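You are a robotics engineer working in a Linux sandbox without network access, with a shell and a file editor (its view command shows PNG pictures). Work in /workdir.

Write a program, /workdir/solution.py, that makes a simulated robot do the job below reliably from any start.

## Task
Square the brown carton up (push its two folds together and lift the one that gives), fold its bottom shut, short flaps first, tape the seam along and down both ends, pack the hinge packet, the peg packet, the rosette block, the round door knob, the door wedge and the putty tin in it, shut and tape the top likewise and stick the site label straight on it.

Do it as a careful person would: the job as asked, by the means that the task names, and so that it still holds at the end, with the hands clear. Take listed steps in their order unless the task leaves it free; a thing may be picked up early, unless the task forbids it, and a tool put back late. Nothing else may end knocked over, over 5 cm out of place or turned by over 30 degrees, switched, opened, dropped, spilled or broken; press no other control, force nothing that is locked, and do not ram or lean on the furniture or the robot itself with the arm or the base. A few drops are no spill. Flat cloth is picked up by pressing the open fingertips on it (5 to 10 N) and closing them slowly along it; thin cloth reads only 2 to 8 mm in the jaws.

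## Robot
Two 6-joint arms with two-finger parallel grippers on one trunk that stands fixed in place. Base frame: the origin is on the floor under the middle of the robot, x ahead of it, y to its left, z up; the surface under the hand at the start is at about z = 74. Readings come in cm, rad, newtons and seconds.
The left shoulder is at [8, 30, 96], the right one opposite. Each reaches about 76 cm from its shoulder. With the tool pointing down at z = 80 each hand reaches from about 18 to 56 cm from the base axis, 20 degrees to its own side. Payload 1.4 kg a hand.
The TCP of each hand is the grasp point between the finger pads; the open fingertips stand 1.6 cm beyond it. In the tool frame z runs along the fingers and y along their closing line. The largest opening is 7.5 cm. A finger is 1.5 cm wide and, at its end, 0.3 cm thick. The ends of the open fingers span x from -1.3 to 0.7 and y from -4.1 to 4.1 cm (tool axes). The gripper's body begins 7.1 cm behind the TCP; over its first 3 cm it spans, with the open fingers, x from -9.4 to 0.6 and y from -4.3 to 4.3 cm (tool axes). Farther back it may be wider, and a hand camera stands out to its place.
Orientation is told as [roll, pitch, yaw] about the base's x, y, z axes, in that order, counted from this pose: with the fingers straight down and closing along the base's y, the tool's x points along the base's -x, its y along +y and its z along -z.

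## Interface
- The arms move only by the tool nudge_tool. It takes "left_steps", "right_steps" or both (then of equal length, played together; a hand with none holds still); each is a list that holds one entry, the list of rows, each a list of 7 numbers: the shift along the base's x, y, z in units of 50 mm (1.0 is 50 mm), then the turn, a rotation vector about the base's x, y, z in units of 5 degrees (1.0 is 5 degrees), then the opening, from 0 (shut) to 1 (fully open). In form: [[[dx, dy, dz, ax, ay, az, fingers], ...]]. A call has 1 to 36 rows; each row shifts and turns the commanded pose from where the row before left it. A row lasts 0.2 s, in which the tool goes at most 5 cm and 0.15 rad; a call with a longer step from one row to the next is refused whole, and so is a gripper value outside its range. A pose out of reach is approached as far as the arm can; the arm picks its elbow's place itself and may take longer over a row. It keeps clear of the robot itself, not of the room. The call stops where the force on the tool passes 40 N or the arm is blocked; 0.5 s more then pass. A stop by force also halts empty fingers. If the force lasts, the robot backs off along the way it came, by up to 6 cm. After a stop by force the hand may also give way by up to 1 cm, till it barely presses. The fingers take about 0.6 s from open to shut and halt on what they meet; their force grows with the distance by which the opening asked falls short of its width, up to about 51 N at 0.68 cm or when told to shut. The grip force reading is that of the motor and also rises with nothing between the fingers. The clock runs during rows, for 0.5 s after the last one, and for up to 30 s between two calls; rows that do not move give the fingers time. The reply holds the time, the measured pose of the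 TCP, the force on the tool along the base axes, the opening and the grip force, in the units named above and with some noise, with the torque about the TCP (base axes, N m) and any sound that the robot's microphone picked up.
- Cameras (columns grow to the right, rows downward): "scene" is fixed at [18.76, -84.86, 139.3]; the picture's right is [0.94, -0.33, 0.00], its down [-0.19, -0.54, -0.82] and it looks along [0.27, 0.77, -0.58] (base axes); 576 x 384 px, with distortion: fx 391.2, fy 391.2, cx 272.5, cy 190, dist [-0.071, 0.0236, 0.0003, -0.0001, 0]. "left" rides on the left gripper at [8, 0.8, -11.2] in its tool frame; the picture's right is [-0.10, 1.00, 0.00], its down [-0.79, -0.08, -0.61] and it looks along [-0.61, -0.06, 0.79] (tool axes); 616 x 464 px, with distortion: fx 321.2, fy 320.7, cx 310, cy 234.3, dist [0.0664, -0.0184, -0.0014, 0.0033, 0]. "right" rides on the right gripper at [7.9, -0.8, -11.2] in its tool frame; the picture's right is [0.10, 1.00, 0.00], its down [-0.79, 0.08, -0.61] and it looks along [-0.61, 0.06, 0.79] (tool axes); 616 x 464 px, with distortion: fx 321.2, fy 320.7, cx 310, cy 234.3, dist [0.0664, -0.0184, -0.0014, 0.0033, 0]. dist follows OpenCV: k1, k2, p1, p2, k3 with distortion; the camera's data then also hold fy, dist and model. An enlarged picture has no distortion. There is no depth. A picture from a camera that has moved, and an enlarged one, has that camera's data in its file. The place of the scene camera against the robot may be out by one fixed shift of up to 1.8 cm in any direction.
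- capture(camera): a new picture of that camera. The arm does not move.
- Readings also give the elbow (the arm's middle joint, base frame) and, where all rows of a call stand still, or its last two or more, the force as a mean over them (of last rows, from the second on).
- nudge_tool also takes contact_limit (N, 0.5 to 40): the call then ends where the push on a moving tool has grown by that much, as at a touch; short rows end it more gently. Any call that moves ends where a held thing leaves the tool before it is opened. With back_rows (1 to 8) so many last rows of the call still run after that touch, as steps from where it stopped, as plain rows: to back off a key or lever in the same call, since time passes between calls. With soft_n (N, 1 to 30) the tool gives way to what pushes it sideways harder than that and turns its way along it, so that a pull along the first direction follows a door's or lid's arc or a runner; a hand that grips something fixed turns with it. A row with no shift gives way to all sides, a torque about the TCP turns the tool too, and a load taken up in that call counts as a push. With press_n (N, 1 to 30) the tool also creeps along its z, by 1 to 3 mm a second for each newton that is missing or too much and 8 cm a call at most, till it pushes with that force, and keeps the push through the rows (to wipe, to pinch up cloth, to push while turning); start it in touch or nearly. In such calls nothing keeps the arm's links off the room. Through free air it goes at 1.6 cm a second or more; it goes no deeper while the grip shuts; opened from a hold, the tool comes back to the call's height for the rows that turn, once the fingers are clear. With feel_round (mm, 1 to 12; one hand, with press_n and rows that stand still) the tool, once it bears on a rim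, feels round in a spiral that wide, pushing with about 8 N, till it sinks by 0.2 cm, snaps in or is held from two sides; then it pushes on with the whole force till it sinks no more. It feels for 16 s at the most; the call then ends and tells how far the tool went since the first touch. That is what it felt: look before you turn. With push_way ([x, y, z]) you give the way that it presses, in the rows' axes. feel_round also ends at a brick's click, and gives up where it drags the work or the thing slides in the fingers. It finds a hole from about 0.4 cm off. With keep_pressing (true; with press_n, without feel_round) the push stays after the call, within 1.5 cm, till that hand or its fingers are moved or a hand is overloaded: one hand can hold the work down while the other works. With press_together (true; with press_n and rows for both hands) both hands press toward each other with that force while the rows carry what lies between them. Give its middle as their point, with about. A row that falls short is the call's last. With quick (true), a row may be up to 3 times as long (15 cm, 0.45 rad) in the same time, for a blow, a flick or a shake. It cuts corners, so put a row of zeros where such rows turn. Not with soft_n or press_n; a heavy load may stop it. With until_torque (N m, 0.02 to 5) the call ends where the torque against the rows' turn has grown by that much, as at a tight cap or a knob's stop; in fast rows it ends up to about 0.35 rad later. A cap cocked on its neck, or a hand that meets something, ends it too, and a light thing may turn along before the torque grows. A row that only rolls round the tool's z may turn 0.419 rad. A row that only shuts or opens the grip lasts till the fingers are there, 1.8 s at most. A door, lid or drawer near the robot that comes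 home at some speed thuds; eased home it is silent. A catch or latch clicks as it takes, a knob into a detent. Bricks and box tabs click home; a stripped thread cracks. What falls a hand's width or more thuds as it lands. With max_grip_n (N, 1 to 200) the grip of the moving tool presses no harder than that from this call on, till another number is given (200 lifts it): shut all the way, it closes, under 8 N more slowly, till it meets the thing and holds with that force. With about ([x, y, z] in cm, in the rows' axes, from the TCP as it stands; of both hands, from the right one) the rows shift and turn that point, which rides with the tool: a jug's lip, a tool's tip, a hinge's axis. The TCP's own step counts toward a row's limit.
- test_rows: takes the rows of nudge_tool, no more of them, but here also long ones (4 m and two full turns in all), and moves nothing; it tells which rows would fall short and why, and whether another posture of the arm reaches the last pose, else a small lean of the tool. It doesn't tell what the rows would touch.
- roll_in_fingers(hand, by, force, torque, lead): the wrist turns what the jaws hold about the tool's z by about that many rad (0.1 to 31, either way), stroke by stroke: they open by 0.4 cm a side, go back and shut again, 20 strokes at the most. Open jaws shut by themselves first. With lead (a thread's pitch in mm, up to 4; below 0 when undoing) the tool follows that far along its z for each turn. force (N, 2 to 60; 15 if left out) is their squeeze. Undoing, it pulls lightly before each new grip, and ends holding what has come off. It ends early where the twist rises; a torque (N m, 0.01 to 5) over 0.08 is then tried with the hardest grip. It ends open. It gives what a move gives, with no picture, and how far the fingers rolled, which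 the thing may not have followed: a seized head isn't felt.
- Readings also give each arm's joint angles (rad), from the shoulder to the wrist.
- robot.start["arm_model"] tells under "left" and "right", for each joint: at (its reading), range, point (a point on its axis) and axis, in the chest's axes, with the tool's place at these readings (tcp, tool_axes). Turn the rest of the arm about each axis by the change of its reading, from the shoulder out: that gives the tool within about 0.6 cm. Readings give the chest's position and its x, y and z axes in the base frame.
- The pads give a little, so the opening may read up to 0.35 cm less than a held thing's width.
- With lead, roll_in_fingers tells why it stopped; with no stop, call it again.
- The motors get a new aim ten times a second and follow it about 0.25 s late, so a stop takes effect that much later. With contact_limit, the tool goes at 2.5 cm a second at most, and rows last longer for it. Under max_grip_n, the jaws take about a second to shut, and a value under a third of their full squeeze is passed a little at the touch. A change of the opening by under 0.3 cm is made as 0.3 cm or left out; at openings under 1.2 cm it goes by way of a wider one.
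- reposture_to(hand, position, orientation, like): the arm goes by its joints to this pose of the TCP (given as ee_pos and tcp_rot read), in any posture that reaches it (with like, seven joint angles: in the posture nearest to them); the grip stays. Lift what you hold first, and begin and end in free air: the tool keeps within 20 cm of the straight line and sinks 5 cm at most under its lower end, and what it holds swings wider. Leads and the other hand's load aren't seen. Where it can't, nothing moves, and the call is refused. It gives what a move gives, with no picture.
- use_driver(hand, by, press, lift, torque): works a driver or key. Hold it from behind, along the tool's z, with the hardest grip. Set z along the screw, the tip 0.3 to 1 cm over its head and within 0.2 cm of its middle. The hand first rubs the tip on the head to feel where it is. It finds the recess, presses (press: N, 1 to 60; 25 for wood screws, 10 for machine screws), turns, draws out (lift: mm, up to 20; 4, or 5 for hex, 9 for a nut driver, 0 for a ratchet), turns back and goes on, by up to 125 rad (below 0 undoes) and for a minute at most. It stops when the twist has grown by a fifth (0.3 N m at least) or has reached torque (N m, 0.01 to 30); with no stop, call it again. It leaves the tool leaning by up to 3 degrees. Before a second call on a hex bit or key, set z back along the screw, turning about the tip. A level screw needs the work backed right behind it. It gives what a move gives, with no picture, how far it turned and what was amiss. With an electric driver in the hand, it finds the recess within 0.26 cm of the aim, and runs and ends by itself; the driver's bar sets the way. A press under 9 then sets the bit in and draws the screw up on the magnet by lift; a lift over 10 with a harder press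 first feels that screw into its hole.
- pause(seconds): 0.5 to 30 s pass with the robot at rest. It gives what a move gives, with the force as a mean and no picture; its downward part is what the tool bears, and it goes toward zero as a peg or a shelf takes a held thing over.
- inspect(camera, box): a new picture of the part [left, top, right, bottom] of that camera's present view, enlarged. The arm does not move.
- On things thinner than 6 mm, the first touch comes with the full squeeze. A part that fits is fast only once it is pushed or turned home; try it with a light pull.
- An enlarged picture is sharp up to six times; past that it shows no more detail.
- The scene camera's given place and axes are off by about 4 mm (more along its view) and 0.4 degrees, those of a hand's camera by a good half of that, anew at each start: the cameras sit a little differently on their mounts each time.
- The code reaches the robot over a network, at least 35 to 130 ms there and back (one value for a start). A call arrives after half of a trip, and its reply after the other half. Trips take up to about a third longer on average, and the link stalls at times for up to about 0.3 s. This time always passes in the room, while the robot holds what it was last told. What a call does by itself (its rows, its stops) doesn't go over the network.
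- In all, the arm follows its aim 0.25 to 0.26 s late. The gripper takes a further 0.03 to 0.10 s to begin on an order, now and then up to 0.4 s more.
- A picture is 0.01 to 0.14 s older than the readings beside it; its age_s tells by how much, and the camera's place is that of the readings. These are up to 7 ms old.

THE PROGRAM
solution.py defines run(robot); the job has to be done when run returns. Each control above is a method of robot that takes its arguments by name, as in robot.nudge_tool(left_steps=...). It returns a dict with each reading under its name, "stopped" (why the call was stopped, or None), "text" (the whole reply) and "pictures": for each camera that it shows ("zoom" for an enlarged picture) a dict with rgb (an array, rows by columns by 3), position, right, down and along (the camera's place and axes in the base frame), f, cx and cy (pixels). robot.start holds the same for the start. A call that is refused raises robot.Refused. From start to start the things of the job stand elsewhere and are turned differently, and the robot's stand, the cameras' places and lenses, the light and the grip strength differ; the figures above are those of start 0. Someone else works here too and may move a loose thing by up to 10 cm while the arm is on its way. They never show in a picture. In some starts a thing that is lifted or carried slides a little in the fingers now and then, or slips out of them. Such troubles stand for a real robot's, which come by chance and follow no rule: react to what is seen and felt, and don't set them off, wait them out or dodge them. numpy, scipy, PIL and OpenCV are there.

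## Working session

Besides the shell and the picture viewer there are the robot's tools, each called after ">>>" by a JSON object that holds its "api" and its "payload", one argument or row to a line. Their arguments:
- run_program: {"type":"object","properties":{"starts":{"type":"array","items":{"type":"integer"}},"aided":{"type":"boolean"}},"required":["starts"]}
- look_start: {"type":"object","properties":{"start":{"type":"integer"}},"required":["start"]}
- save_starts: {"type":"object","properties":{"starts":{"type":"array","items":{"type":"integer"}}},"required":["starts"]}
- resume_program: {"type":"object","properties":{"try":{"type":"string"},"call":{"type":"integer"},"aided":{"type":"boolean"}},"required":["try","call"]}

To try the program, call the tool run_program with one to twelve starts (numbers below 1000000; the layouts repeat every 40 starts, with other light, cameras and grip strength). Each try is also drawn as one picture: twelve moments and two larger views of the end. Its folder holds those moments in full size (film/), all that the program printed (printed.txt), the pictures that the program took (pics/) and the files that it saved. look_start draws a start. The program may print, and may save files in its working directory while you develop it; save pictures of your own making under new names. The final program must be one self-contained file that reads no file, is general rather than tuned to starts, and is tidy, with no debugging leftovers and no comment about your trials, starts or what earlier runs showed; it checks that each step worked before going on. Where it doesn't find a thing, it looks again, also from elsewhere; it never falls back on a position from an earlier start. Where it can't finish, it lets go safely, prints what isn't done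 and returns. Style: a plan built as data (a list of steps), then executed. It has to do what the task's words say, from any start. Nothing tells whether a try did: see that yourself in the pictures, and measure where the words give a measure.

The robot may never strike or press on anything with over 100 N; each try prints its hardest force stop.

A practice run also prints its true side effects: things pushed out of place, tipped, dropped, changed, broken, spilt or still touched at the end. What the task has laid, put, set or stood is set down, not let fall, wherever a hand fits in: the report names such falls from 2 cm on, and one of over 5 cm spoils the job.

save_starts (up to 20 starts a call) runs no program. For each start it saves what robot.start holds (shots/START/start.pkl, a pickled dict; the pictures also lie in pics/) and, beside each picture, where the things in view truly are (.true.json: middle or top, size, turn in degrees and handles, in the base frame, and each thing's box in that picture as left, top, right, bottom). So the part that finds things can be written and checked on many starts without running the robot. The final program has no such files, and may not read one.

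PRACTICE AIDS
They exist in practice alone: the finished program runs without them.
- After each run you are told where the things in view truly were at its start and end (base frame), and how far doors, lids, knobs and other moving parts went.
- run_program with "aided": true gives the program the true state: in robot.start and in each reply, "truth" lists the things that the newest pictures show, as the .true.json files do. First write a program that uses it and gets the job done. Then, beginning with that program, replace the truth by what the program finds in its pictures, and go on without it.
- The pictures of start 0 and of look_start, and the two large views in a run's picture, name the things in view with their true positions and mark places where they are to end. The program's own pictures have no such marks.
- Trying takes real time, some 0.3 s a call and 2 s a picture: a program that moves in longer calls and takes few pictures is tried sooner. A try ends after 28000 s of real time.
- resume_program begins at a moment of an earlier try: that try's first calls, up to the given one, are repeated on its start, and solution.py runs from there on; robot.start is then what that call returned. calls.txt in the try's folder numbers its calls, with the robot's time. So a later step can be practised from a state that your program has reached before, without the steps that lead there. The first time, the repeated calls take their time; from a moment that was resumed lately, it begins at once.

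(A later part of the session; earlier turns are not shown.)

```bash
cd /workdir && cat src/c_room.py src/d_fit.py
```

```text
# ---------------------------------------------------------------- the things and the room between them

LONG, SHORT, WALL, FLAP, CARD = 12.0, 8.5, 5.05, 8.4, 0.35
ITEMS = {'hinge packet': (8.0, 4.8, 2.8), 'peg packet': (7.5, 4.5, 3.4), 'rosette block': (5.6, 5.6, 2.4),
         'round door knob': (4.8, 4.8, 3.9), 'door wedge': (8.4, 3.6, 3.0), 'putty tin': (5.4, 5.4, 3.4)}
TURNS = {'hinge packet': 180, 'peg packet': 180, 'rosette block': 90, 'round door knob': 0, 'door wedge': 360, 'putty tin': 0}
SIZES = {**ITEMS, 'gun': (30.7, 12.5, 5.8), 'feeder': (15.2, 12.0, 7.5)}


def prism(corners, foot, top, paint):
    """The faces and edges of an upright prism; `top` may give each corner a height of its own."""
    low, high = (np.column_stack([corners, np.broadcast_to(z, len(corners))]) for z in (foot, top))
    n, after = len(corners), np.roll(np.arange(len(corners)), -1)
    faces = [*np.stack([low, low[after], high[after], high], 1)] + [high[[i, i + 1, n - 2 - i, n - 1 - i]] for i in range(n // 2 - 1)]
    edges = [np.stack(ends, 1) for ends in [(low, low[after]), (high, high[after])] + [(low, high)] * (n == 4)]
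    return np.array(faces), np.vstack(edges), [paint] * len(faces)


def slab(x0, x1, width, foot, top, paint, y=0.0):
    return prism([(x, y + s * width / 2) for x, s in ((x0, -1), (x0, 1), (x1, 1), (x1, -1))], foot, top, paint)


def drum(radius, foot, top, paint, x=0.0, y=0.0):
    return prism([(x + radius * cos(a), y + radius * sin(a)) for a in range(0, 360, 30)], foot, top, paint)


SHAPES = {
    'hinge packet': [slab(-4, 4, 4.8, 0, 2.8, 'blue')],
    'peg packet': [slab(-3.75, 3.75, 4.5, 0, 3.4, 'green')],
    'rosette block': [slab(-2.8, 2.8, 5.6, 0, 2.0, 'mahogany')],
    'round door knob': [drum(2.2, 0, 0.4, 'black'), drum(2.42, 2.4, 3.2, 'black')],
    'door wedge': [slab(-4.2, 4.2, 3.6, 0, [3.4, 3.4, 0.3, 0.3], 'pine')],
    'putty tin': [drum(2.74, 0, 3.4, 'red')],
    'gun': [slab(-15.35, -3, 3.0, 1.7, 4.1, 'blue', -1.7), drum(5.5, 0.5, 5.3, 'orange', 3.4, 0.8),
            drum(3.7, 5.3, 5.4, 'blue', 3.4, 0.8), drum(1.2, 0.4, 5.4, None, 14.15, -5.05)],
    'feeder': [slab(-4.4, 7.6, 11.8, 0, 7.3, None), slab(-6.7, 4.7, 7.6, 7.5, 7.51, 'white')],
}


class Thing:
    """An upright block of the given size, by default standing on the table."""

    def __init__(self, size, place, yaw=0.0, foot=TABLE, name=None):
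        self.size, self.yaw, self.name = np.array(size, float), yaw, name
        self.centre = level(place, foot + size[2] / 2)

    @property
    def axes(self):
        return turn(Z, self.yaw)

    @property
    def foot(self):
        return self.centre[2] - self.size[2] / 2

    def block(self):
        return self

    def distance(self, points):
        beyond = np.abs((points - self.centre) @ self.axes) - self.size / 2
        return norm(np.maximum(beyond, 0)) + np.minimum(beyond.max(-1), 0)

    def varied(self, change):
        return Thing(self.size, self.centre + vec(*change[:2], 0), wrap(self.yaw + change[2]), self.foot, self.name)

    def shape(self):
        faces, edges, paints = (np.concatenate(part) for part in zip(*SHAPES[self.name]))
        origin = level(self.centre, self.foot)
        return origin + faces @ self.axes.T, origin + edges @ self.axes.T, paints


class Carton:
    """The carton as twelve panels. Its own x runs along the short walls, y along the long ones, z to the upper end.

    A pitch of -90 lays that end toward the robot; a skew of -90 folds the walls flat.
    Flap angles (0 open, 90 shut) are those of the left, right, near and far flap.
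    """

    def __init__(self, place, yaw, pitch=0.0, skew=0.0, upper=(0, 0, 0, 0), lower=(0, 0, 0, 0)):
        self.place, self.yaw, self.pitch, self.skew = level(place, TABLE), yaw, pitch, skew
        self.upper, self.lower = np.array(upper, float), np.array(lower, float)

    def but(self, **changes):
        return Carton(**{**vars(self), **changes})

    @property
    def axes(self):
        return turn(Z, self.yaw) @ turn(Y, self.pitch)

    @property
    def centre(self):
        return self.place + Z * (CARD / 2 - (self.own_panels() @ self.axes[2]).min())

    def own_panels(self):
        short = vec(cos(self.skew), sin(self.skew), 0)
        walls = [(s * LONG * Y, short, SHORT, s * np.cross(short, Z), WALL - 0.2) for s in (1, -1)]
        walls += [(s * SHORT * short, Y, LONG, -s * X, WALL + 0.15) for s in (-1, 1)]
        walls = [(mid - inward * CARD / 2, along, half, inward, hinge) for mid, along, half, inward, hinge in walls]
        panels = [[mid + along * half * i + Z * hinge * j for i, j in ((-1, -1), (1, -1), (1, 1), (-1, 1))]
                  for mid, along, half, _, hinge in walls]
        for end, angles in ((Z, self.upper), (-Z, self.lower)):
            for (mid, along, half, inward, hinge), angle in zip(walls, angles):
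                flap = FLAP * (end * cos(angle) + inward * sin(angle))
                panels.append([mid + end * hinge + along * (half - 0.3) * i + flap * j
                               for i, j in ((-1, 0), (1, 0), (1, 1), (-1, 1))])
        return np.array(panels)

    def panels(self):
        return self.centre + self.own_panels() @ self.axes.T

    def varied(self, change):
        return self.but(place=self.place + vec(*change[:2], 0), yaw=self.yaw + change[2],
                        skew=max(-88.0, self.skew + change[3]), upper=self.upper + change[4:8])

    def shape(self):
        panels = self.panels()
        normals = np.cross(panels[:, 1] - panels[:, 0], panels[:, 3] - panels[:, 0])[:, None]
        faces = np.vstack([panels + side * normals / norm(normals)[..., None] for side in (CARD / 2, -CARD / 2)])
        return faces, np.stack([faces, np.roll(faces, -1, 1)], 2).reshape(-1, 2, 3), np.array(['card'] * 24)

    def block(self):
        corners = (self.panels().reshape(-1, 3) - self.place) @ turn(Z, self.yaw)
        low, high = corners.min(0) - CARD / 2, corners.max(0) + CARD / 2
        return Thing(high - low, self.place + turn(Z, self.yaw) @ (low + high) / 2, self.yaw)


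PLATFORM = Thing((29, 91, 10.2), (2.5, 0), foot=76)
FINGER = np.array([(0.4, -1.3), (-0.4, -1.3), (0.3, 0), (-1.5, 0), (0.1, 1.3), (-2.6, 1.3), (-0.2, 2.6), (-3.9, 2.6),
                   (-0.4, 4.2), (-3, 4.2), (-5.7, 4.2), (-8.3, 5.2)])
PALM = np.array([(x, y, -7, 1.8) for x in (-1, -4.4, -7.8) for y in (-2.7, 0, 2.7)]
                + [(-4.4, 0, z, 3.1) for z in (-10.5, -13.5, -16.6)]
                + [(8, 0, -11.2, 1.8), (5, 0, -11, 0.8), (2, 0, -11, 0.8)])


def line(a, b, count):
    return np.linspace(a, b, count)


def balls(points, radius):
    return np.column_stack([points, np.broadcast_to(radius, len(points))])


def moved(spheres, p, R):
    return balls(p + spheres[:, :3] @ R.T, spheres[:, 3])


def body(hand, q, opening):
    """Spheres (centre and radius) that fill an arm with its hand."""
    p, R, points, axes = chain(hand, q)
    radius = 0.3 + 0.15 * (FINGER[:, 1] + 1.3)
    fingers = [np.column_stack([FINGER[:, 0], s * (opening / 2 + radius - 0.15), -FINGER[:, 1], radius]) for s in (1, -1)]
    motor = SIDE[hand] * axes[4] * 7.2
    return np.vstack([moved(np.vstack([*fingers, PALM]), p, R), balls(line(points[4], points[4] + motor, 3), 3.1),
                      balls(line(points[3], points[3] + motor, 2), 3.3), balls(line(points[3], points[2], 7), 4.3),
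                      balls(line(points[2], points[1], 6), 5.0)])


def gap(a, b):
    return (cdist(a[:, :3], b[:, :3]) - a[:, 3:] - b[:, 3]).min()


def room(spheres, blocks):
    return min((block.distance(spheres[:, :3]) - spheres[:, 3]).min() for block in blocks)


def blocks_of(bot, *but):
    return [thing.block() for name, thing in bot.things.items() if name not in but]


def clearance(bot, hand, pose, opening, blocks):
    """How far the arm and what it holds keep from the blocks, the table and the platform; below 0 out of reach."""
    q, margin = joints(hand, *pose)
    if margin < 0:
        return 30 * margin - 5
    spheres = body(hand, q, opening)
    plain = room(spheres[:-3], [PLATFORM])
    spheres = np.vstack([spheres, moved(bot.arm[hand].held, *pose)])
    return min(plain, room(spheres, blocks or [PLATFORM]), (spheres[:, 2] - spheres[:, 3]).min() - TABLE + 1.5)


def ways_between(hand, start, end):
    """Ways from pose to pose: through the joints, then over rising heights, then by postures off to the side."""
    for height in (0, 86, 92, 98, 104, 110):
        rise, fall = ([(q, R) for q in line(p, level(p, max(p[2], height)), int(max(height - p[2], 0) / 3) + 1)]
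                      for p, R in (start, end))
        rise, fall = ([part[0]] + [pose for pose in part[1:] if joints(hand, *pose)[1] > 0] for part in (rise, fall))
        yield rise[1:] + swing(hand, rise[-1], fall[-1]) + fall[-2::-1]
    chance, ends = np.random.default_rng(0), np.array([joints(hand, *pose)[0] for pose in (start, end)])
    for spread in line(0.15, 0.5, 120):
        q = chance.dirichlet((1, 1)) @ ends + spread * chance.normal(size=6)
        by = chain(hand, np.clip(q, LIMITS[:, 0] + 0.1, LIMITS[:, 1] - 0.1))[:2]
        yield swing(hand, start, by) + swing(hand, by, end)


def route(bot, hand, end, opening):
    """The first way to a pose that keeps clear of all things; at its ends it may be as near as they are."""
    start, blocks = bot.arm[hand].aim, blocks_of(bot)
    width = 7.5 * max(opening, bot.arm[hand].grip)
    ends = [(pose[0], clearance(bot, hand, pose, width, blocks)) for pose in (start, end)]
    best = (-np.inf, None)
    for way in ways_between(hand, start, end):
        spare = np.inf
        for pose in way:
            asked = min(2.5, *(free - 0.3 + 0.25 * norm(pose[0] - p) for p, free in ends))
            spare = min(spare, clearance(bot, hand, pose, width, blocks) - asked)
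            if spare < best[0]:
                break
        if spare > best[0] + 0.2 or spare >= 0:
            best = spare, way
        if spare >= 0:
            break
    require(best[0] > -2, f'no free way for the {hand} hand')
    return [(*pose, opening) for pose in best[1]]


def travel(bot, **goals):
    """Takes hands through free air to (position, axes, opening); one after the other where they would meet."""
    ways = {h: route(bot, h, goal[:2], goal[2]) for h, goal in goals.items()}

    def least_gap(stages):
        at = {h: bot.arm[h].aim for h in HANDS}
        gaps = []
        for stage in stages:
            for k in range(max(map(len, stage.values()))):
                at.update({h: way[min(k, len(way) - 1)][:2] for h, way in stage.items()})
                gaps.append(gap(*(body(h, joints(h, *at[h])[0], 7.5) for h in HANDS)))
        return min(min(gaps), 3.0)

    singly = [{h: way} for h, way in ways.items()]
    for stage in max(([ways], singly, singly[::-1]), key=least_gap):
        bot.move(**stage, step=4.5, turn_step=0.14)
    bot.regain()


def eyeing(target, bearing, slope, distance):
    """The tool pose whose camera sees a point beside the fingers, looking along a bearing and down a slope."""
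    out = -turn(Z, bearing) @ X
    R = end_on(out, 90 - slope - 16)
    return target + distance * (out * cos(slope) + Z * sin(slope)) - R @ vec(8, 0, -11.2), R


def end_on(out, lean):
    """Tool axes for a hand that leans toward `out` and closes across it, with its camera on that side."""
    return frame(-Z * cos(lean) - out * sin(lean), np.cross(out, Z))


def against(edge, way, R, depth):
    """The TCP at which shut fingers, pushing along `way` with their tips `depth` below a level edge, touch it."""
    h = np.linspace(-1.6, 4.6, 63)
    back = np.interp(h, [-1.6, 0, 2.5, 3.8, 4.6], [-0.6, -2, -4.5, -6.5, -9.4])
    rims = np.vstack([np.column_stack([x, s * (0.79 + 0.305 * h), -h]) for x in (back, 0.59 - 0.07 * h) for s in (1, -1)])
    rims = rims @ R.T
    height, along = rims[:, 2].min() + depth, np.cross(Z, way)
    return edge - Z * height - way * (rims[rims[:, 2] <= height] @ way).max() - along * (1.2 * R[:, 2] @ along)


# ---------------------------------------------------------------- fitting shapes to pictures

# Each paint: its tones less those of the table, then how much its brightness, strength and hue may differ.
PAINTS = {'table': (-0.1, 0.001, 0, 0.45, 0.06, 0.07), 'card': (0.1, 0.12, -0.22, 1.0, 0.13, 0.06),
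          'blue': (-0.15, -0.35, 0.45, 1.0, 0.35, 0.2), 'green': (-0.3, -0.42, -0.23, 1.0, 0.3, 0.17),
          'mahogany': (-0.3, 0.24, -0.16, 0.8, 0.13, 0.065), 'orange': (-0.3, 0.3, -0.62, 1.0, 0.3, 0.12),
          'pine': (0.3, 0.07, -0.16, 0.6, 0.1, 0.05), 'red': (-0.15, 0.65, -0.07, 1.0, 0.45, 0.13),
          'black': (-0.85, 0.01, 0.02, 0.5, 0.12, 0.12), 'white': (0.7, -0.07, 0.1, 0.35, 0.08, 0.08)}


def tones(rgb):
    """Brightness, redness and blueness of each pixel, on a scale of logarithms."""
    r, g, b = np.moveaxis(np.log(np.asarray(rgb, np.float32) + 6), -1, 0)
    return np.stack([(r + g + b) / 3, r - g, b - g], -1)


def edge_field(view):
    """Each edge of a picture as a thin line of vectors that tell its strength and twice its direction."""
    image = cv2.GaussianBlur(tones(view.rgb) * np.float32([1, 2, 2]), (0, 0), 1.2)
    dx, dy = (np.int16(cv2.Sobel(image, -1, *order) * 500) for order in ((1, 0), (0, 1)))
    gx, gy = dx.astype(np.float32), dy.astype(np.float32)
    field = np.stack([(gy * gy - gx * gx).sum(-1), (-2 * gx * gy).sum(-1)], -1)
    faint = max(130.0, 2.5 * np.sqrt(np.median(norm(field)[view.free > 0])))
    lines = (cv2.Canny(dx, dy, 0.4 * faint, 0.6 * faint, L2gradient=True) > 0) & (view.free > 0)
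    return np.float32(field / (norm(field) + faint ** 2)[..., None] * lines[..., None])


def likeness(tone, paint):
    """From -1 to 1: how well tones, counted from those of the table, suit a paint."""
    middle, leeway = np.reshape(PAINTS[paint], (2, 3))
    off = (tone - np.float32(middle)) @ np.float32(turn(X, heading(middle[1:])) / leeway)
    return 2 / (1 + (off ** 2).sum(-1) ** 2) - 1


def first_hit(eye, points, faces):
    """How far toward each point the line of sight gets before it meets a face (1: at the point)."""
    rays, sides = points - eye, np.cross(faces - eye, np.roll(faces, -1, 1) - eye)
    within = (rays @ sides.reshape(-1, 3).T).reshape(len(rays), -1, 4)
    normals = np.cross(faces[:, 2] - faces[:, 0], faces[:, 3] - faces[:, 1])
    share = ((faces[:, 0] - eye) * normals).sum(-1) / (rays @ normals.T + 1e-9)
    return np.where(((within >= 0).all(-1) | (within <= 0).all(-1)) & (share > 0), share, np.inf).min(-1)


class Probe:
    """Short strokes on the edges of a thing and spots on its faces, with which pictures are tested for it."""

    def __init__(self, thing):
        faces, edges, paints = thing.shape()
        self.step = np.clip(norm(edges[:, 1] - edges[:, 0]).sum() / 300, 0.8, 2.0)
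        counts = np.ceil(norm(edges[:, 1] - edges[:, 0]) / self.step).astype(int)
        self.edge = np.repeat(np.arange(len(edges)), counts)
        self.share = np.concatenate([(np.arange(n) + 0.5) / n for n in counts])[:, None]
        shares = (0.12, 0.5, 0.88) if len(faces) < 25 else (0.25, 0.75)
        self.blend = np.array([((1 - u) * (1 - v), u * (1 - v), u * v, (1 - u) * v) for u in shares for v in shares])
        self.paints = np.repeat(paints, len(self.blend))
        self.length = (norm(edges[:, 1] - edges[:, 0]) / np.maximum(counts, 1))[self.edge]

    def points(self, thing):
        """The middles of the strokes, a point a little along each, and the spots."""
        faces, edges, _ = thing.shape()
        a, b = edges[self.edge].transpose(1, 0, 2)
        middles = a + (b - a) * self.share
        return np.vstack([middles, middles + (b - a) * 0.02, (self.blend @ faces).reshape(-1, 3)])

    def weights(self, thing, view, others):
        """How much each stroke and spot counts in a picture, and which strokes lie on the thing's outline."""
        faces, n = thing.shape()[0], len(self.edge)
        points = self.points(thing)
        rays = points - view.eye
        shown = first_hit(view.eye, points, np.vstack([faces, *others])) > 1 - 0.1 / norm(rays)
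        shown &= view.sample(view.free, points[None])[0] > 0
        across = np.cross(points[n:2 * n] - points[:n], rays[:n])
        seen = norm(across) / (norm(points[n:2 * n] - points[:n]) * norm(rays[:n]) + 1e-9)
        across *= 0.5 / (norm(across)[:, None] + 1e-9)
        outline = np.any([np.isinf(first_hit(view.eye, points[:n] + s * across, faces)) for s in (1, -1)], 0)
        normals = np.repeat(np.cross(faces[:, 2] - faces[:, 0], faces[:, 3] - faces[:, 1]), len(self.blend), 0)
        area = np.abs((normals * rays[2 * n:]).sum(-1)) / norm(rays[2 * n:])
        return shown[:n] * seen * self.length * np.where(outline, 1, 0.6), shown[2 * n:] * area * self.paints.astype(bool), outline

    def test(self, view, points, blur, strokes, spots):
        """For many placings of the points: how well each chosen stroke meets an edge and each spot its paint."""
        n, width = len(self.edge), max(0.9, blur * view.lens[0, 0] / norm(points[0].mean(0) - view.eye))
        pixels = np.nan_to_num(view.project(points[:, np.r_[strokes, strokes + n, spots + 2 * n]]), nan=-99).astype(np.float32)
        at, along, spot = np.split(pixels, [len(strokes), 2 * len(strokes)], 1)
        way = (along - at).view(np.complex64)[..., 0] ** 2
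        field = view.blurred('edges', width, at) * 2.5 * width
        met = np.clip((field[..., 0] * way.real + field[..., 1] * way.imag) / (np.abs(way) + 1e-12), -0.3, 1)
        suited = np.zeros(spot.shape[:2])
        for paint in set(self.paints[spots]):
            suited[:, self.paints[spots] == paint] = view.blurred(paint, width, spot[:, self.paints[spots] == paint])
        return met, suited


class Merit(float):
    def __new__(cls, edges, paint, length):
        merit = float.__new__(cls, min(edges - 0.22, (paint - 0.45) / 2, (length - 8) / 40) + 0.1 * (edges + paint - 1))
        merit.parts = np.round([edges, paint, length], 2)
        return merit


def fit(thing, views, spread, others=(), paint=1.0):
    """Shifts, turns and bends a thing, by about the given spreads, till it best suits the pictures.

    Returns it with its merit, which is above 0 where enough of its outline shows as edges and of its faces in their paint.
    """
    probe, chance, spread = Probe(thing), np.random.default_rng(1), np.r_[spread, np.zeros(8 - len(spread))]
    free, others = np.flatnonzero(spread), [other.shape()[0] for other in others]
    crowd = chance.normal(size=(2000, 8)) * spread * chance.choice([0.2, 0.5, 1], (2000, 1))
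    best = crowd[0] = np.zeros(8)
    for blur in np.geomspace(np.clip(spread[0] / 3, 0.6, 1.6), 0.1, 13):
        now, change = thing.varied(best), crowd - best
        base = probe.points(now)
        terms, ways, unit_ = [np.ones(len(crowd))], [base], np.zeros(8)
        for k in free:
            if k < 2:
                terms, ways, unit_[k] = terms + [change[:, k]], ways + [0 * base + np.eye(3)[k]], 1
            else:
                half, whole = (probe.points(now.varied(np.eye(8)[k] * angle)) - base for angle in (20, 40))
                sine, bow = np.tensordot(np.linalg.inv([[sin(a), 1 - cos(a)] for a in (20, 40)]), [half, whole], 1)
                terms, ways = terms + [sin(change[:, k]), 1 - cos(change[:, k])], ways + [sine, bow]
                unit_[k] = 90 / max(norm(sine).max(), 2.0)
        points = np.tensordot(np.float32(terms).T, np.float32(ways), 1)
        edges, faces, totals = np.zeros((len(crowd), 2)), np.zeros(len(crowd)), np.full(3, 1e-6)
        for view in views:
            on_edges, on_faces, outline = probe.weights(now, view, others)
            strokes, spots = np.flatnonzero(on_edges), np.flatnonzero(on_faces * paint)
            if len(strokes):
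                met, suited = probe.test(view, points, blur, strokes, spots)
                weights = np.column_stack([on_edges, on_edges * outline])[strokes]
                edges, faces, totals = edges + met @ weights, faces + suited @ on_faces[spots], totals + [*weights.sum(0), on_faces.sum()]
        score = edges[:, 0] / totals[0] + paint * faces / totals[2] - 0.004 * ((crowd[:, free] / spread[free]) ** 2).sum(1)
        order = np.argsort(-score)
        best, merit = crowd[order[0]], Merit(edges[order[0], 1] / totals[1], (1 + faces[order[0]] / totals[2]) / 2, totals[1])
        steps = chance.normal(size=(300, 8)) * (chance.random((300, 8)) < 0.55) * unit_ * blur * chance.choice([0.3, 0.8, 2], (300, 1))
        steps[:, 4:] += chance.normal(size=(300, 4)) * spread[4:] * (chance.random((300, 4)) < 0.08)
        crowd = np.vstack([crowd[order[:10]], crowd[order[np.int32(chance.exponential(40 * blur, 300)) % 300]] + steps])
    return thing.varied(best), merit
```

```bash
cd /workdir && cat src_old1/d_see.py; cat dev/truth.py dev/aid.py dev/b.sh dev/l.sh dev/col.py dev/ed.py; cat tmp/a.py
```

```text
# ---------------------------------------------------------------- seeing

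def watch_carton(bot, hands):
    box = bot.things['carton']
    target = level(box.place, min(box.centre[2], 85))
    travel(bot, **{h: (*eyeing(target, -55 * SIDE[h], 38, 47), 1) for h in hands})
    return [bot.look(h) for h in HANDS] + [close_up(bot, box.centre, 20)]


def approach(bot, name, plan):
    """Takes the hands to where the plan has them hover, and looks once more; follows a thing that has been moved."""
    for _ in range(4):
        before, hover = bot.things[name], plan()[0]
        travel(bot, **hover)
        after = look_again(bot, name, list(hover))
        if norm(after.centre - before.centre) < 1.5 and abs(wrap(after.yaw - before.yaw)) < 12:
            return plan()
    raise Trouble(f'the {name} does not stay in one place')


# ================================================================ DEV: truth stand-ins
EDGES = dict(zip(range(20), [25,36,35,23,23.5,24,28.5,18,31,35,25,29,21,24,23.5,24,29,21,21,23]))
def true_carton(P, like):
    return true_carton_(P.fresh, like) or true_carton_(P.truth, like)
def true_carton_(T, like):
    """Carton from the truth, labelled like the expected one."""
    T = {tuple(n.split()[2:]): t for n, t in T.items() if n.startswith('brown carton') and 'inside' not in n}
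    sk = [t['now'] if 'back' not in n else 180 - t['now'] for n, t in T.items() if n[-1:] == ('wall',)]
    skew = (np.mean(sk) if sk else like.skew + 90) - 90
    names = ('left', 'right', 'front', 'back')
    ang = lambda end: [T[(w, end, 'flap')]['now'] if (w, end, 'flap') in T else np.nan for w in names]
    c = Carton((0, 0), 0, 0, skew, np.nan_to_num(ang('bottom')), np.nan_to_num(ang('top')))
    own = c.own_panels().mean(1)
    keys = [('left', 'wall'), ('right', 'wall'), (), ('back', 'wall')] + [(w, e, 'flap') for e in ('bottom', 'top') for w in names]
    use = [i for i, k in enumerate(keys) if k in T]
    if len(use) < 3: return None
    A, B = own[use], np.array([T[keys[i]]['centre'] for i in use])
    C = Rotation.align_vectors(B - B.mean(0), A - A.mean(0))[0].as_matrix(); m = B.mean(0) - C @ A.mean(0)
    best = None
    for F, order in ((np.eye(3), [0, 1, 2, 3]), (np.diag([-1., -1, 1]), [1, 0, 3, 2]), (np.diag([-1., 1, -1]), [0, 1, 3, 2]), (np.diag([1., -1, -1]), [1, 0, 2, 3])):
        fit = np.trace(like.axes.T @ C @ F)
        if best is None or fit > best[0]: best = (fit, F, order)
    _, F, order = best; C = C @ F; flip = F[2, 2] < 0
    up, lo = [np.array(ang(e))[order] for e in (('top', 'bottom') if flip else ('bottom', 'top'))]
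    out = Carton(m, heading(C[:, 1]) - 90, like.pitch, -skew if flip else skew, np.where(np.isnan(up), like.upper, up), np.where(np.isnan(lo), like.lower, lo))
    out.yaw = wrap(out.yaw)
    return out, m[2] - out.centre[2], np.degrees(norm(rotvec(out.axes.T @ C)))
def tell(c, dz=0, tilt=0):
    return f'xy={c.place[:2].round(1)} yaw={c.yaw:.0f} skew={c.skew:.0f} up={c.upper.round().astype(int)} lo={c.lower.round().astype(int)}' + (f' DZ={dz:.1f} TILT={tilt:.0f}' if abs(dz) > .3 or tilt > 2.5 else '')
def spy(bot, tag, hands=()):
    if DRY: return
    r = true_carton(bot.robot, bot.things['carton']) if bot.robot.truth else None
    note(f'   <{tag}> t={bot.robot.t:.0f}', tell(*r) if r else '', 'op', bot.left.opening, bot.right.opening)
    if hands: show(bot, tag, hands)
def find_carton(bot, *free, hands=HANDS):
    views = watch_carton(bot, hands)
    if not DRY:
        for v in views: v.expect, v.free_names = vars(bot.things['carton']).copy(), free
        c, dz, tilt = true_carton(bot.robot, bot.things['carton'])
        note('   seen', tell(c, dz, tilt)); require(tilt < 12, 'carton tipped')
        bot.things['carton'] = c
    return bot.things['carton']
ALIAS = {'gun': 'blue tape gun', 'feeder': 'label feeder'}
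def true_thing(bot, name):
    t = bot.robot.truth[ALIAS.get(name, name)]
    p = vec(*t['centre'])
    if name == 'feeder':
        yaw = t['yaw'] + 90
        return Thing(SIZES[name], p - 1.6 * turn(Z, yaw) @ X, yaw)
    return Thing(SIZES[name], p, t['yaw'], t['foot_top_z'][0])
def take_stock(bot):
    T = bot.robot.truth; c = T['brown carton']
    bot.things['carton'] = Carton(vec(*c['centre']) + 8.5 * turn(Z, c['yaw']) @ X, c['yaw'] + 90, -90, -88)
    for n in SIZES:
        if ALIAS.get(n, n) in T: bot.things[n] = true_thing(bot, n)
        else: note('no truth for', n)
    import json
    k = min(range(20), key=lambda k: sum(norm(vec(*t['centre']) - vec(*T[t['name']]['centre'])) for t in json.load(open(f'/workdir/shots/{k}/pics/000_scene.true.json'))['things'] if t['name'] in T and t['name'] in (*ITEMS, 'site label', 'brown carton')))
    bot.known['front edge'], bot.known['right edge'] = EDGES[k], {5: -48}.get(k, -58)
    bot.known['work place'] = vec(max(39, min(45, EDGES[k] + 9)), 0, TABLE)
    note('layout', k, bot.known['work place'])
def watch_gun(bot):
    gun = bot.things['gun']
    off = gun.centre - vec(6, -30, 0)
    options = [eyeing(gun.centre, heading(off) + d, slope, 36) for slope in (60, 70, 50, 80) for d in (0, 25, -25)]
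    pose = max(options, key=lambda pose: min(2, clearance(bot, 'right', pose, 7.5, blocks_of(bot))) + min(0.1, joints('right', *pose)[1]))
    travel(bot, right=(*pose, 1))
    return [bot.look('right'), close_up(bot, gun.centre, 16)]
def find_gun(bot):
    views = watch_gun(bot)
    if not DRY:
        for v in views: v.expect = vars(bot.things['gun']).copy()
        bot.things['gun'] = true_thing(bot, 'gun')
    return bot.things['gun']
def spy_gun(bot, tag):
    if DRY or 'blue tape gun' not in bot.robot.truth: return
    g = bot.robot.truth['blue tape gun']; c = vec(*g['centre']); fresh = '' if 'blue tape gun' in bot.robot.fresh else 'STALE'
    if 'gun' in bot.things: return note(f'   <{tag}>', fresh, 'off', (c - bot.things['gun'].centre).round(1), 'yaw', wrap(g['yaw'] - bot.things['gun'].yaw), 'tilt', g['tilt'])
    p, R = bot.right.pose(); shift, axes = bot.known['gun in hand']; G = R @ axes; o = p + R @ shift
    d = vec(*g['handles'][0]) - c; r = np.cross(unit(G @ vec(-9.3, -1.74, 0)), unit(d)); true = c + spin(r) @ G @ ROLLER
    box = bot.things['carton']; top = box.centre + (WALL + CARD) * Z; t = true_carton(bot.robot, box)
    note(f'   <{tag}> t={bot.robot.t:.0f}', fresh, 'centre err', (G.T @ (c - o)).round(1), 'rot', np.degrees(G.T @ r).round(), *(('roller', (box.axes.T @ (true - top)).round(1), 'P', bot.right.felt().round(), tell(*t)) if G[2, 0] < -.7 else ()))
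def look_again(bot, name, hands):
    views = [bot.look(h) for h in hands] + [close_up(bot, bot.things[name].centre, 22)]
    if not DRY:
        old = bot.things[name]
        for v in views: v.expect, v.free_names = vars(old).copy(), ('again', name)
        bot.things[name] = true_carton(bot.robot, old)[0] if name == 'carton' else true_thing(bot, name)
        if norm(old.centre - bot.things[name].centre) > .7: note('   MOVED', name, bot.things[name].centre - old.centre)
    return bot.things[name]


# ================================================================ DEV ONLY
import builtins, copy, glob, pickle, time, traceback
np.set_printoptions(precision=2, suppress=True, linewidth=170, legacy='1.25')
DRY = globals().get('DRY', False)
LOG = open('log.txt', 'w')
import sys, types
SOL = sys.modules['sol'] = types.ModuleType('sol')
for _c in (Thing, Carton): _c.__module__ = 'sol'; setattr(SOL, _c.__name__, _c)
def note(*a):
    builtins.print(*[round(float(v), 2) if isinstance(v, (float, np.floating)) else v for v in a], file=LOG, flush=True)
class Proxy:
    def __init__(s, robot):
        s.robot, s.start, s.Refused = robot, robot.start, robot.Refused
        s.truth, s.fresh, s.calls, s.last, s.t, s.reply = {}, {}, 0, 0, robot.start['t'], robot.start
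        s.take(robot.start)
    def take(s, r):
        if r.get('truth'):
            s.fresh = {t['name']: t for t in r['truth']}; s.truth.update(s.fresh)
        if 'left_ee_pos' in r:
            s.t, s.last, s.reply = r['t'], s.calls, r
            odd = [l for l in r['text'].split('\n') if l and not l.startswith(('t:', 'left_', 'right_', 'chest', 'stops so far', 'left joints allow', 'right joints allow'))]
            if odd: note('   !! t=%.0f' % s.t, ' | '.join(odd)[:240], '||', r['stopped'] or '')
        return r
    def __getattr__(s, name):
        def call(**k):
            s.calls += 1
            return s.take(getattr(s.robot, name)(**k))
        return call
VIEWS = []
class DevBot(Bot):
    def look(b, camera, box=None):
        v = Bot.look(b, camera, box)
        v.truth, v.t, v.tag, v.sum = b.robot.fresh, b.robot.t, b.known.get('tag'), int(v.rgb.sum())
        VIEWS.append(v)
        return v
    def solve(b, hand, p, R, opening):
        if DRY: DRY(b, hand, p, R, opening)
        return Bot.solve(b, hand, p, R, opening) if not DRY else joints(hand, p, R)[0]
def show(b, tag='', hands=HANDS):
    if DRY: return
    for h in hands:
        a = b.arm[h]; p, R = a.pose(); r = b.robot.reply
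        note(f"[{tag}] t={b.robot.t:.0f} {h[0]} p={p.round(1)} dp={(p - a.aim[0]).round(1)} dR={np.degrees(rotvec(R @ a.aim[1].T)).round(0)} P={a.felt().round(1)} op={a.opening} gf={r[h + '_gripper_force']}")
def light(v):
    w = copy.copy(v); w.rgb = w.free = None; w.shape = v.rgb.shape if v.rgb is not None else v.shape
    return w.__dict__
def dev_play(robot, plan):
    P = Proxy(robot); b = DevBot(P); first = 0; snaps = {}
    if P.t > .2:
        found = [(abs(t - P.t) + sum(norm(v['at'][h] - b.arm[h].read_at[0]) for h in HANDS), -i, t, f)
                 for i, f in enumerate(sorted(glob.glob('/workdir/runs/*/index.pkl'))) for t, v in pickle.load(open(f, 'rb')).items()]
        gap, _, t, f = min(found); S = pickle.load(open(f.replace('index', 'state'), 'rb'))[t]
        note('resumed', f, t, gap, S['name'])
        for h in HANDS: b.arm[h].__dict__.update(S['arms'][h])
        b.mount, b.known, first, P.calls, P.truth = S['mount'], S['known'], S['k'] + 1, S['call'], {**S['truth'], **P.truth}
        b.things = S['things']
        w = View.__new__(View); w.__dict__.update(b.known['whole scene']); w.rgb = np.zeros(w.shape, np.uint8); b.known['whole scene'] = w
        first = globals().get('FIRST', first)
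    try:
        for k, (step, *args) in list(enumerate(plan))[first:]:
            b.known['tag'] = step.__name__; t0 = time.process_time()
            step(b, *args)
            note(f'== {k} {step.__name__} t={P.t:.1f} call={P.last} cpu={time.process_time() - t0:.0f}')
            if DRY: DRY(b, None, step.__name__); continue
            known = {n: light(v) if n == 'whole scene' else v for n, v in b.known.items() if n != 'survey'}
            snaps[P.t] = copy.deepcopy(dict(at={h: b.arm[h].read_at[0] for h in HANDS}, arms={h: b.arm[h].__dict__ for h in HANDS}, mount=b.mount, known=known, things=b.things, k=k, name=step.__name__, call=P.last, truth=P.truth))
    except Exception as e:
        note('FAILED in', k, step.__name__, 't=%.0f' % P.t, repr(e), '' if isinstance(e, Trouble) else traceback.format_exc()[-600:], '|', ' < '.join(f'{f.name}:{f.lineno}' for f in traceback.extract_tb(e.__traceback__)[:0:-1]))
        if DRY: builtins.print('FAILED in', step.__name__, traceback.format_exc()[-700:] if not isinstance(e, Trouble) else e)
        else: show(b, 'fail'); b.look('scene')
    if not DRY:
        pickle.dump(snaps, open('state.pkl', 'wb')); pickle.dump({t: dict(at=v['at']) for t, v in snaps.items()}, open('index.pkl', 'wb'))
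        pickle.dump(dict(views=[light(v) for v in VIEWS], truth=P.truth, offset={h: b.arm[h].offset for h in HANDS}), open('views.pkl', 'wb'))
#!/bin/bash
cd /workdir; cat src/*.py dev/aid.py dev/truth.py "$@" > solution.py; python3 -m py_compile solution.py
#!/bin/bash
# dev/l.sh [run number] [from pattern] : logs of the last run
cd /workdir/runs; n=${1:-$(ls | tail -1 | cut -c1-3)}; for d in ${n}_*; do echo "#### $d"; if [ -n "$2" ]; then sed -n "/$2/,\$p" $d/log.txt; else cat $d/log.txt; fi | grep -v '^   !! t=[0-9]* heard: rip || *$' | cut -c1-${W:-230}; done
import sys; sys.path.insert(0,'/workdir/dev')
from off import *
ALIAS = {'gun': 'blue tape gun', 'feeder': 'site label'}
def truth_things(T,tf=(0,0,0)):
    F=turn(Z,tf[2]); M=lambda p:F@p+vec(*tf[:2],0)
    c=T['brown carton']; out={'carton':Carton(M(vec(*c['centre'])+8.5*turn(Z,c['yaw'])@X),c['yaw']+90+tf[2],-90,-88)}
    for n in SIZES:
        t=T.get(ALIAS.get(n,n))
        if t: out[n]=Thing(SIZES[n],M(vec(*t['centre'])+(n=='feeder')*turn(Z,t['yaw']+90)@X),t['yaw']+90*(n=='feeder')+tf[2],name=n)
    return out
def survey(k):
    V,D=recal(f'057_start{k}'); V=[v for v in V if v.camera in HANDS]
    for v in V: v.hide_arms()
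    for h in HANDS:
        t=table_tones([v for v in V if v.camera==h])
        for v in V:
            if v.camera==h: v.table=t
    return V,D
def best_views(V,t,others,n=6):
    pr=Probe(t); O=[o.shape()[0] for o in others]
    return sorted(V,key=lambda v:-pr.weights(t,v,O)[0].sum()/norm(t.centre-v.eye))[:n]
if __name__=='__main__':
    R=[]; TF={}
    for k in range(10):
        V,D=survey(k); T=truth_things(D['truth']); c=T['carton']
        f,m=fit(c,best_views(V,c,[],8),[1.5,1.5,2],paint=0); tf=np.r_[(f.place-turn(Z,f.yaw-c.yaw)@c.place)[:2],f.yaw-c.yaw]; T=truth_things(D['truth'],tf); s=f'{k} tf {tf.round(1)} |'; TF[k]=tf
        for n,t in T.items():
            O=[o for o in T.values() if o is not t]; W=best_views(V,t,O)
            f,m=fit(t,W,[.5,.5,3],O,0); s+=f' {n[:3]} {(t.axes.T@(f.centre-t.centre))[0 if n!="carton" else 1]:.1f},{(t.axes.T@(f.centre-t.centre))[1]:.1f},{f.yaw-t.yaw:.0f}'; pr=Probe(f)
            for v in V:
                _,w,_=pr.weights(f,v,[o.shape()[0] for o in O]); P=pr.points(f)[2*len(pr.edge):]
                col=tones(v.sample(cv2.GaussianBlur(v.rgb,(0,0),1),P[None])[0])
                R+=[(k,v.camera,V.index(v),p,ww,c) for p,ww,c in zip(pr.paints,w,col) if ww>0]
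        G=sheet(np.arange(38,66,1.),np.arange(-45,60,1.),74).reshape(-1,3); G=G[np.all([t.block().distance(G)>3 for t in T.values()],0)]; F=np.vstack([t.shape()[0] for t in T.values()])
        for i,v in enumerate(V):
            ok=(v.sample(v.free,G[None])[0]>0)&(first_hit(v.eye,G,F)>1)
            R+=[(k,v.camera,i,'table',1,c) for c in tones(v.sample(cv2.GaussianBlur(v.rgb,(0,0),1),G[None])[0])[ok]]
            R.append((k,v.camera,i,'finger',1,np.median(tones(v.rgb[370:450,150:480]).reshape(-1,3),0)))
        print(s)
    pickle.dump(TF,open('/workdir/tmp/tf.pkl','wb')); pickle.dump(R,open('/workdir/tmp/col.pkl','wb'))
def sub(f,*pairs):
    f='/workdir/'+f; s=open(f).read()
    for a,b in zip(pairs[::2],pairs[1::2]):
        assert s.count(a)==1,(f,a,s.count(a)); s=s.replace(a,b)
    open(f,'w').write(s)
def redo(f,name,text):
    """replace a top-level def"""
    import re
    f='/workdir/'+f; s=open(f).read(); m=re.search(r'^(def|class) '+name+r'\b.*?(?=^\S|\Z)',s,re.S|re.M); assert m,name
    tail=s[m.end():]; open(f,'w').write(s[:m.start()]+text.strip('\n')+('\n\n\n' if tail else '\n')+tail)
import sys; sys.path.insert(0,'/workdir/dev')
from col import *
TF=pickle.load(open('/workdir/tmp/tf.pkl','rb'))
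for k in map(int,sys.argv[1:]):
    V,D=survey(k); T=truth_things(D['truth'],TF[k]); F={}; t0=time.process_time(); s=''
    for n in ('carton','gun','feeder',*ITEMS):
        f,m=seek(n,V,list(F.values())); F[n]=f
        e=norm(f.centre-T[n].centre); a=wrap(f.yaw-T[n].yaw,TURNS.get(n,360) or 1e-3)
        s+=f' {n[:3]} {e:.1f},{a:.0f} [{m.parts[0]:.2f} {m.parts[1]:.2f}]'+'!!'*int(e>1.2 or abs(a)>6)
    print(k,np.round(table_edges(V),1),round(time.process_time()-t0),s)
```

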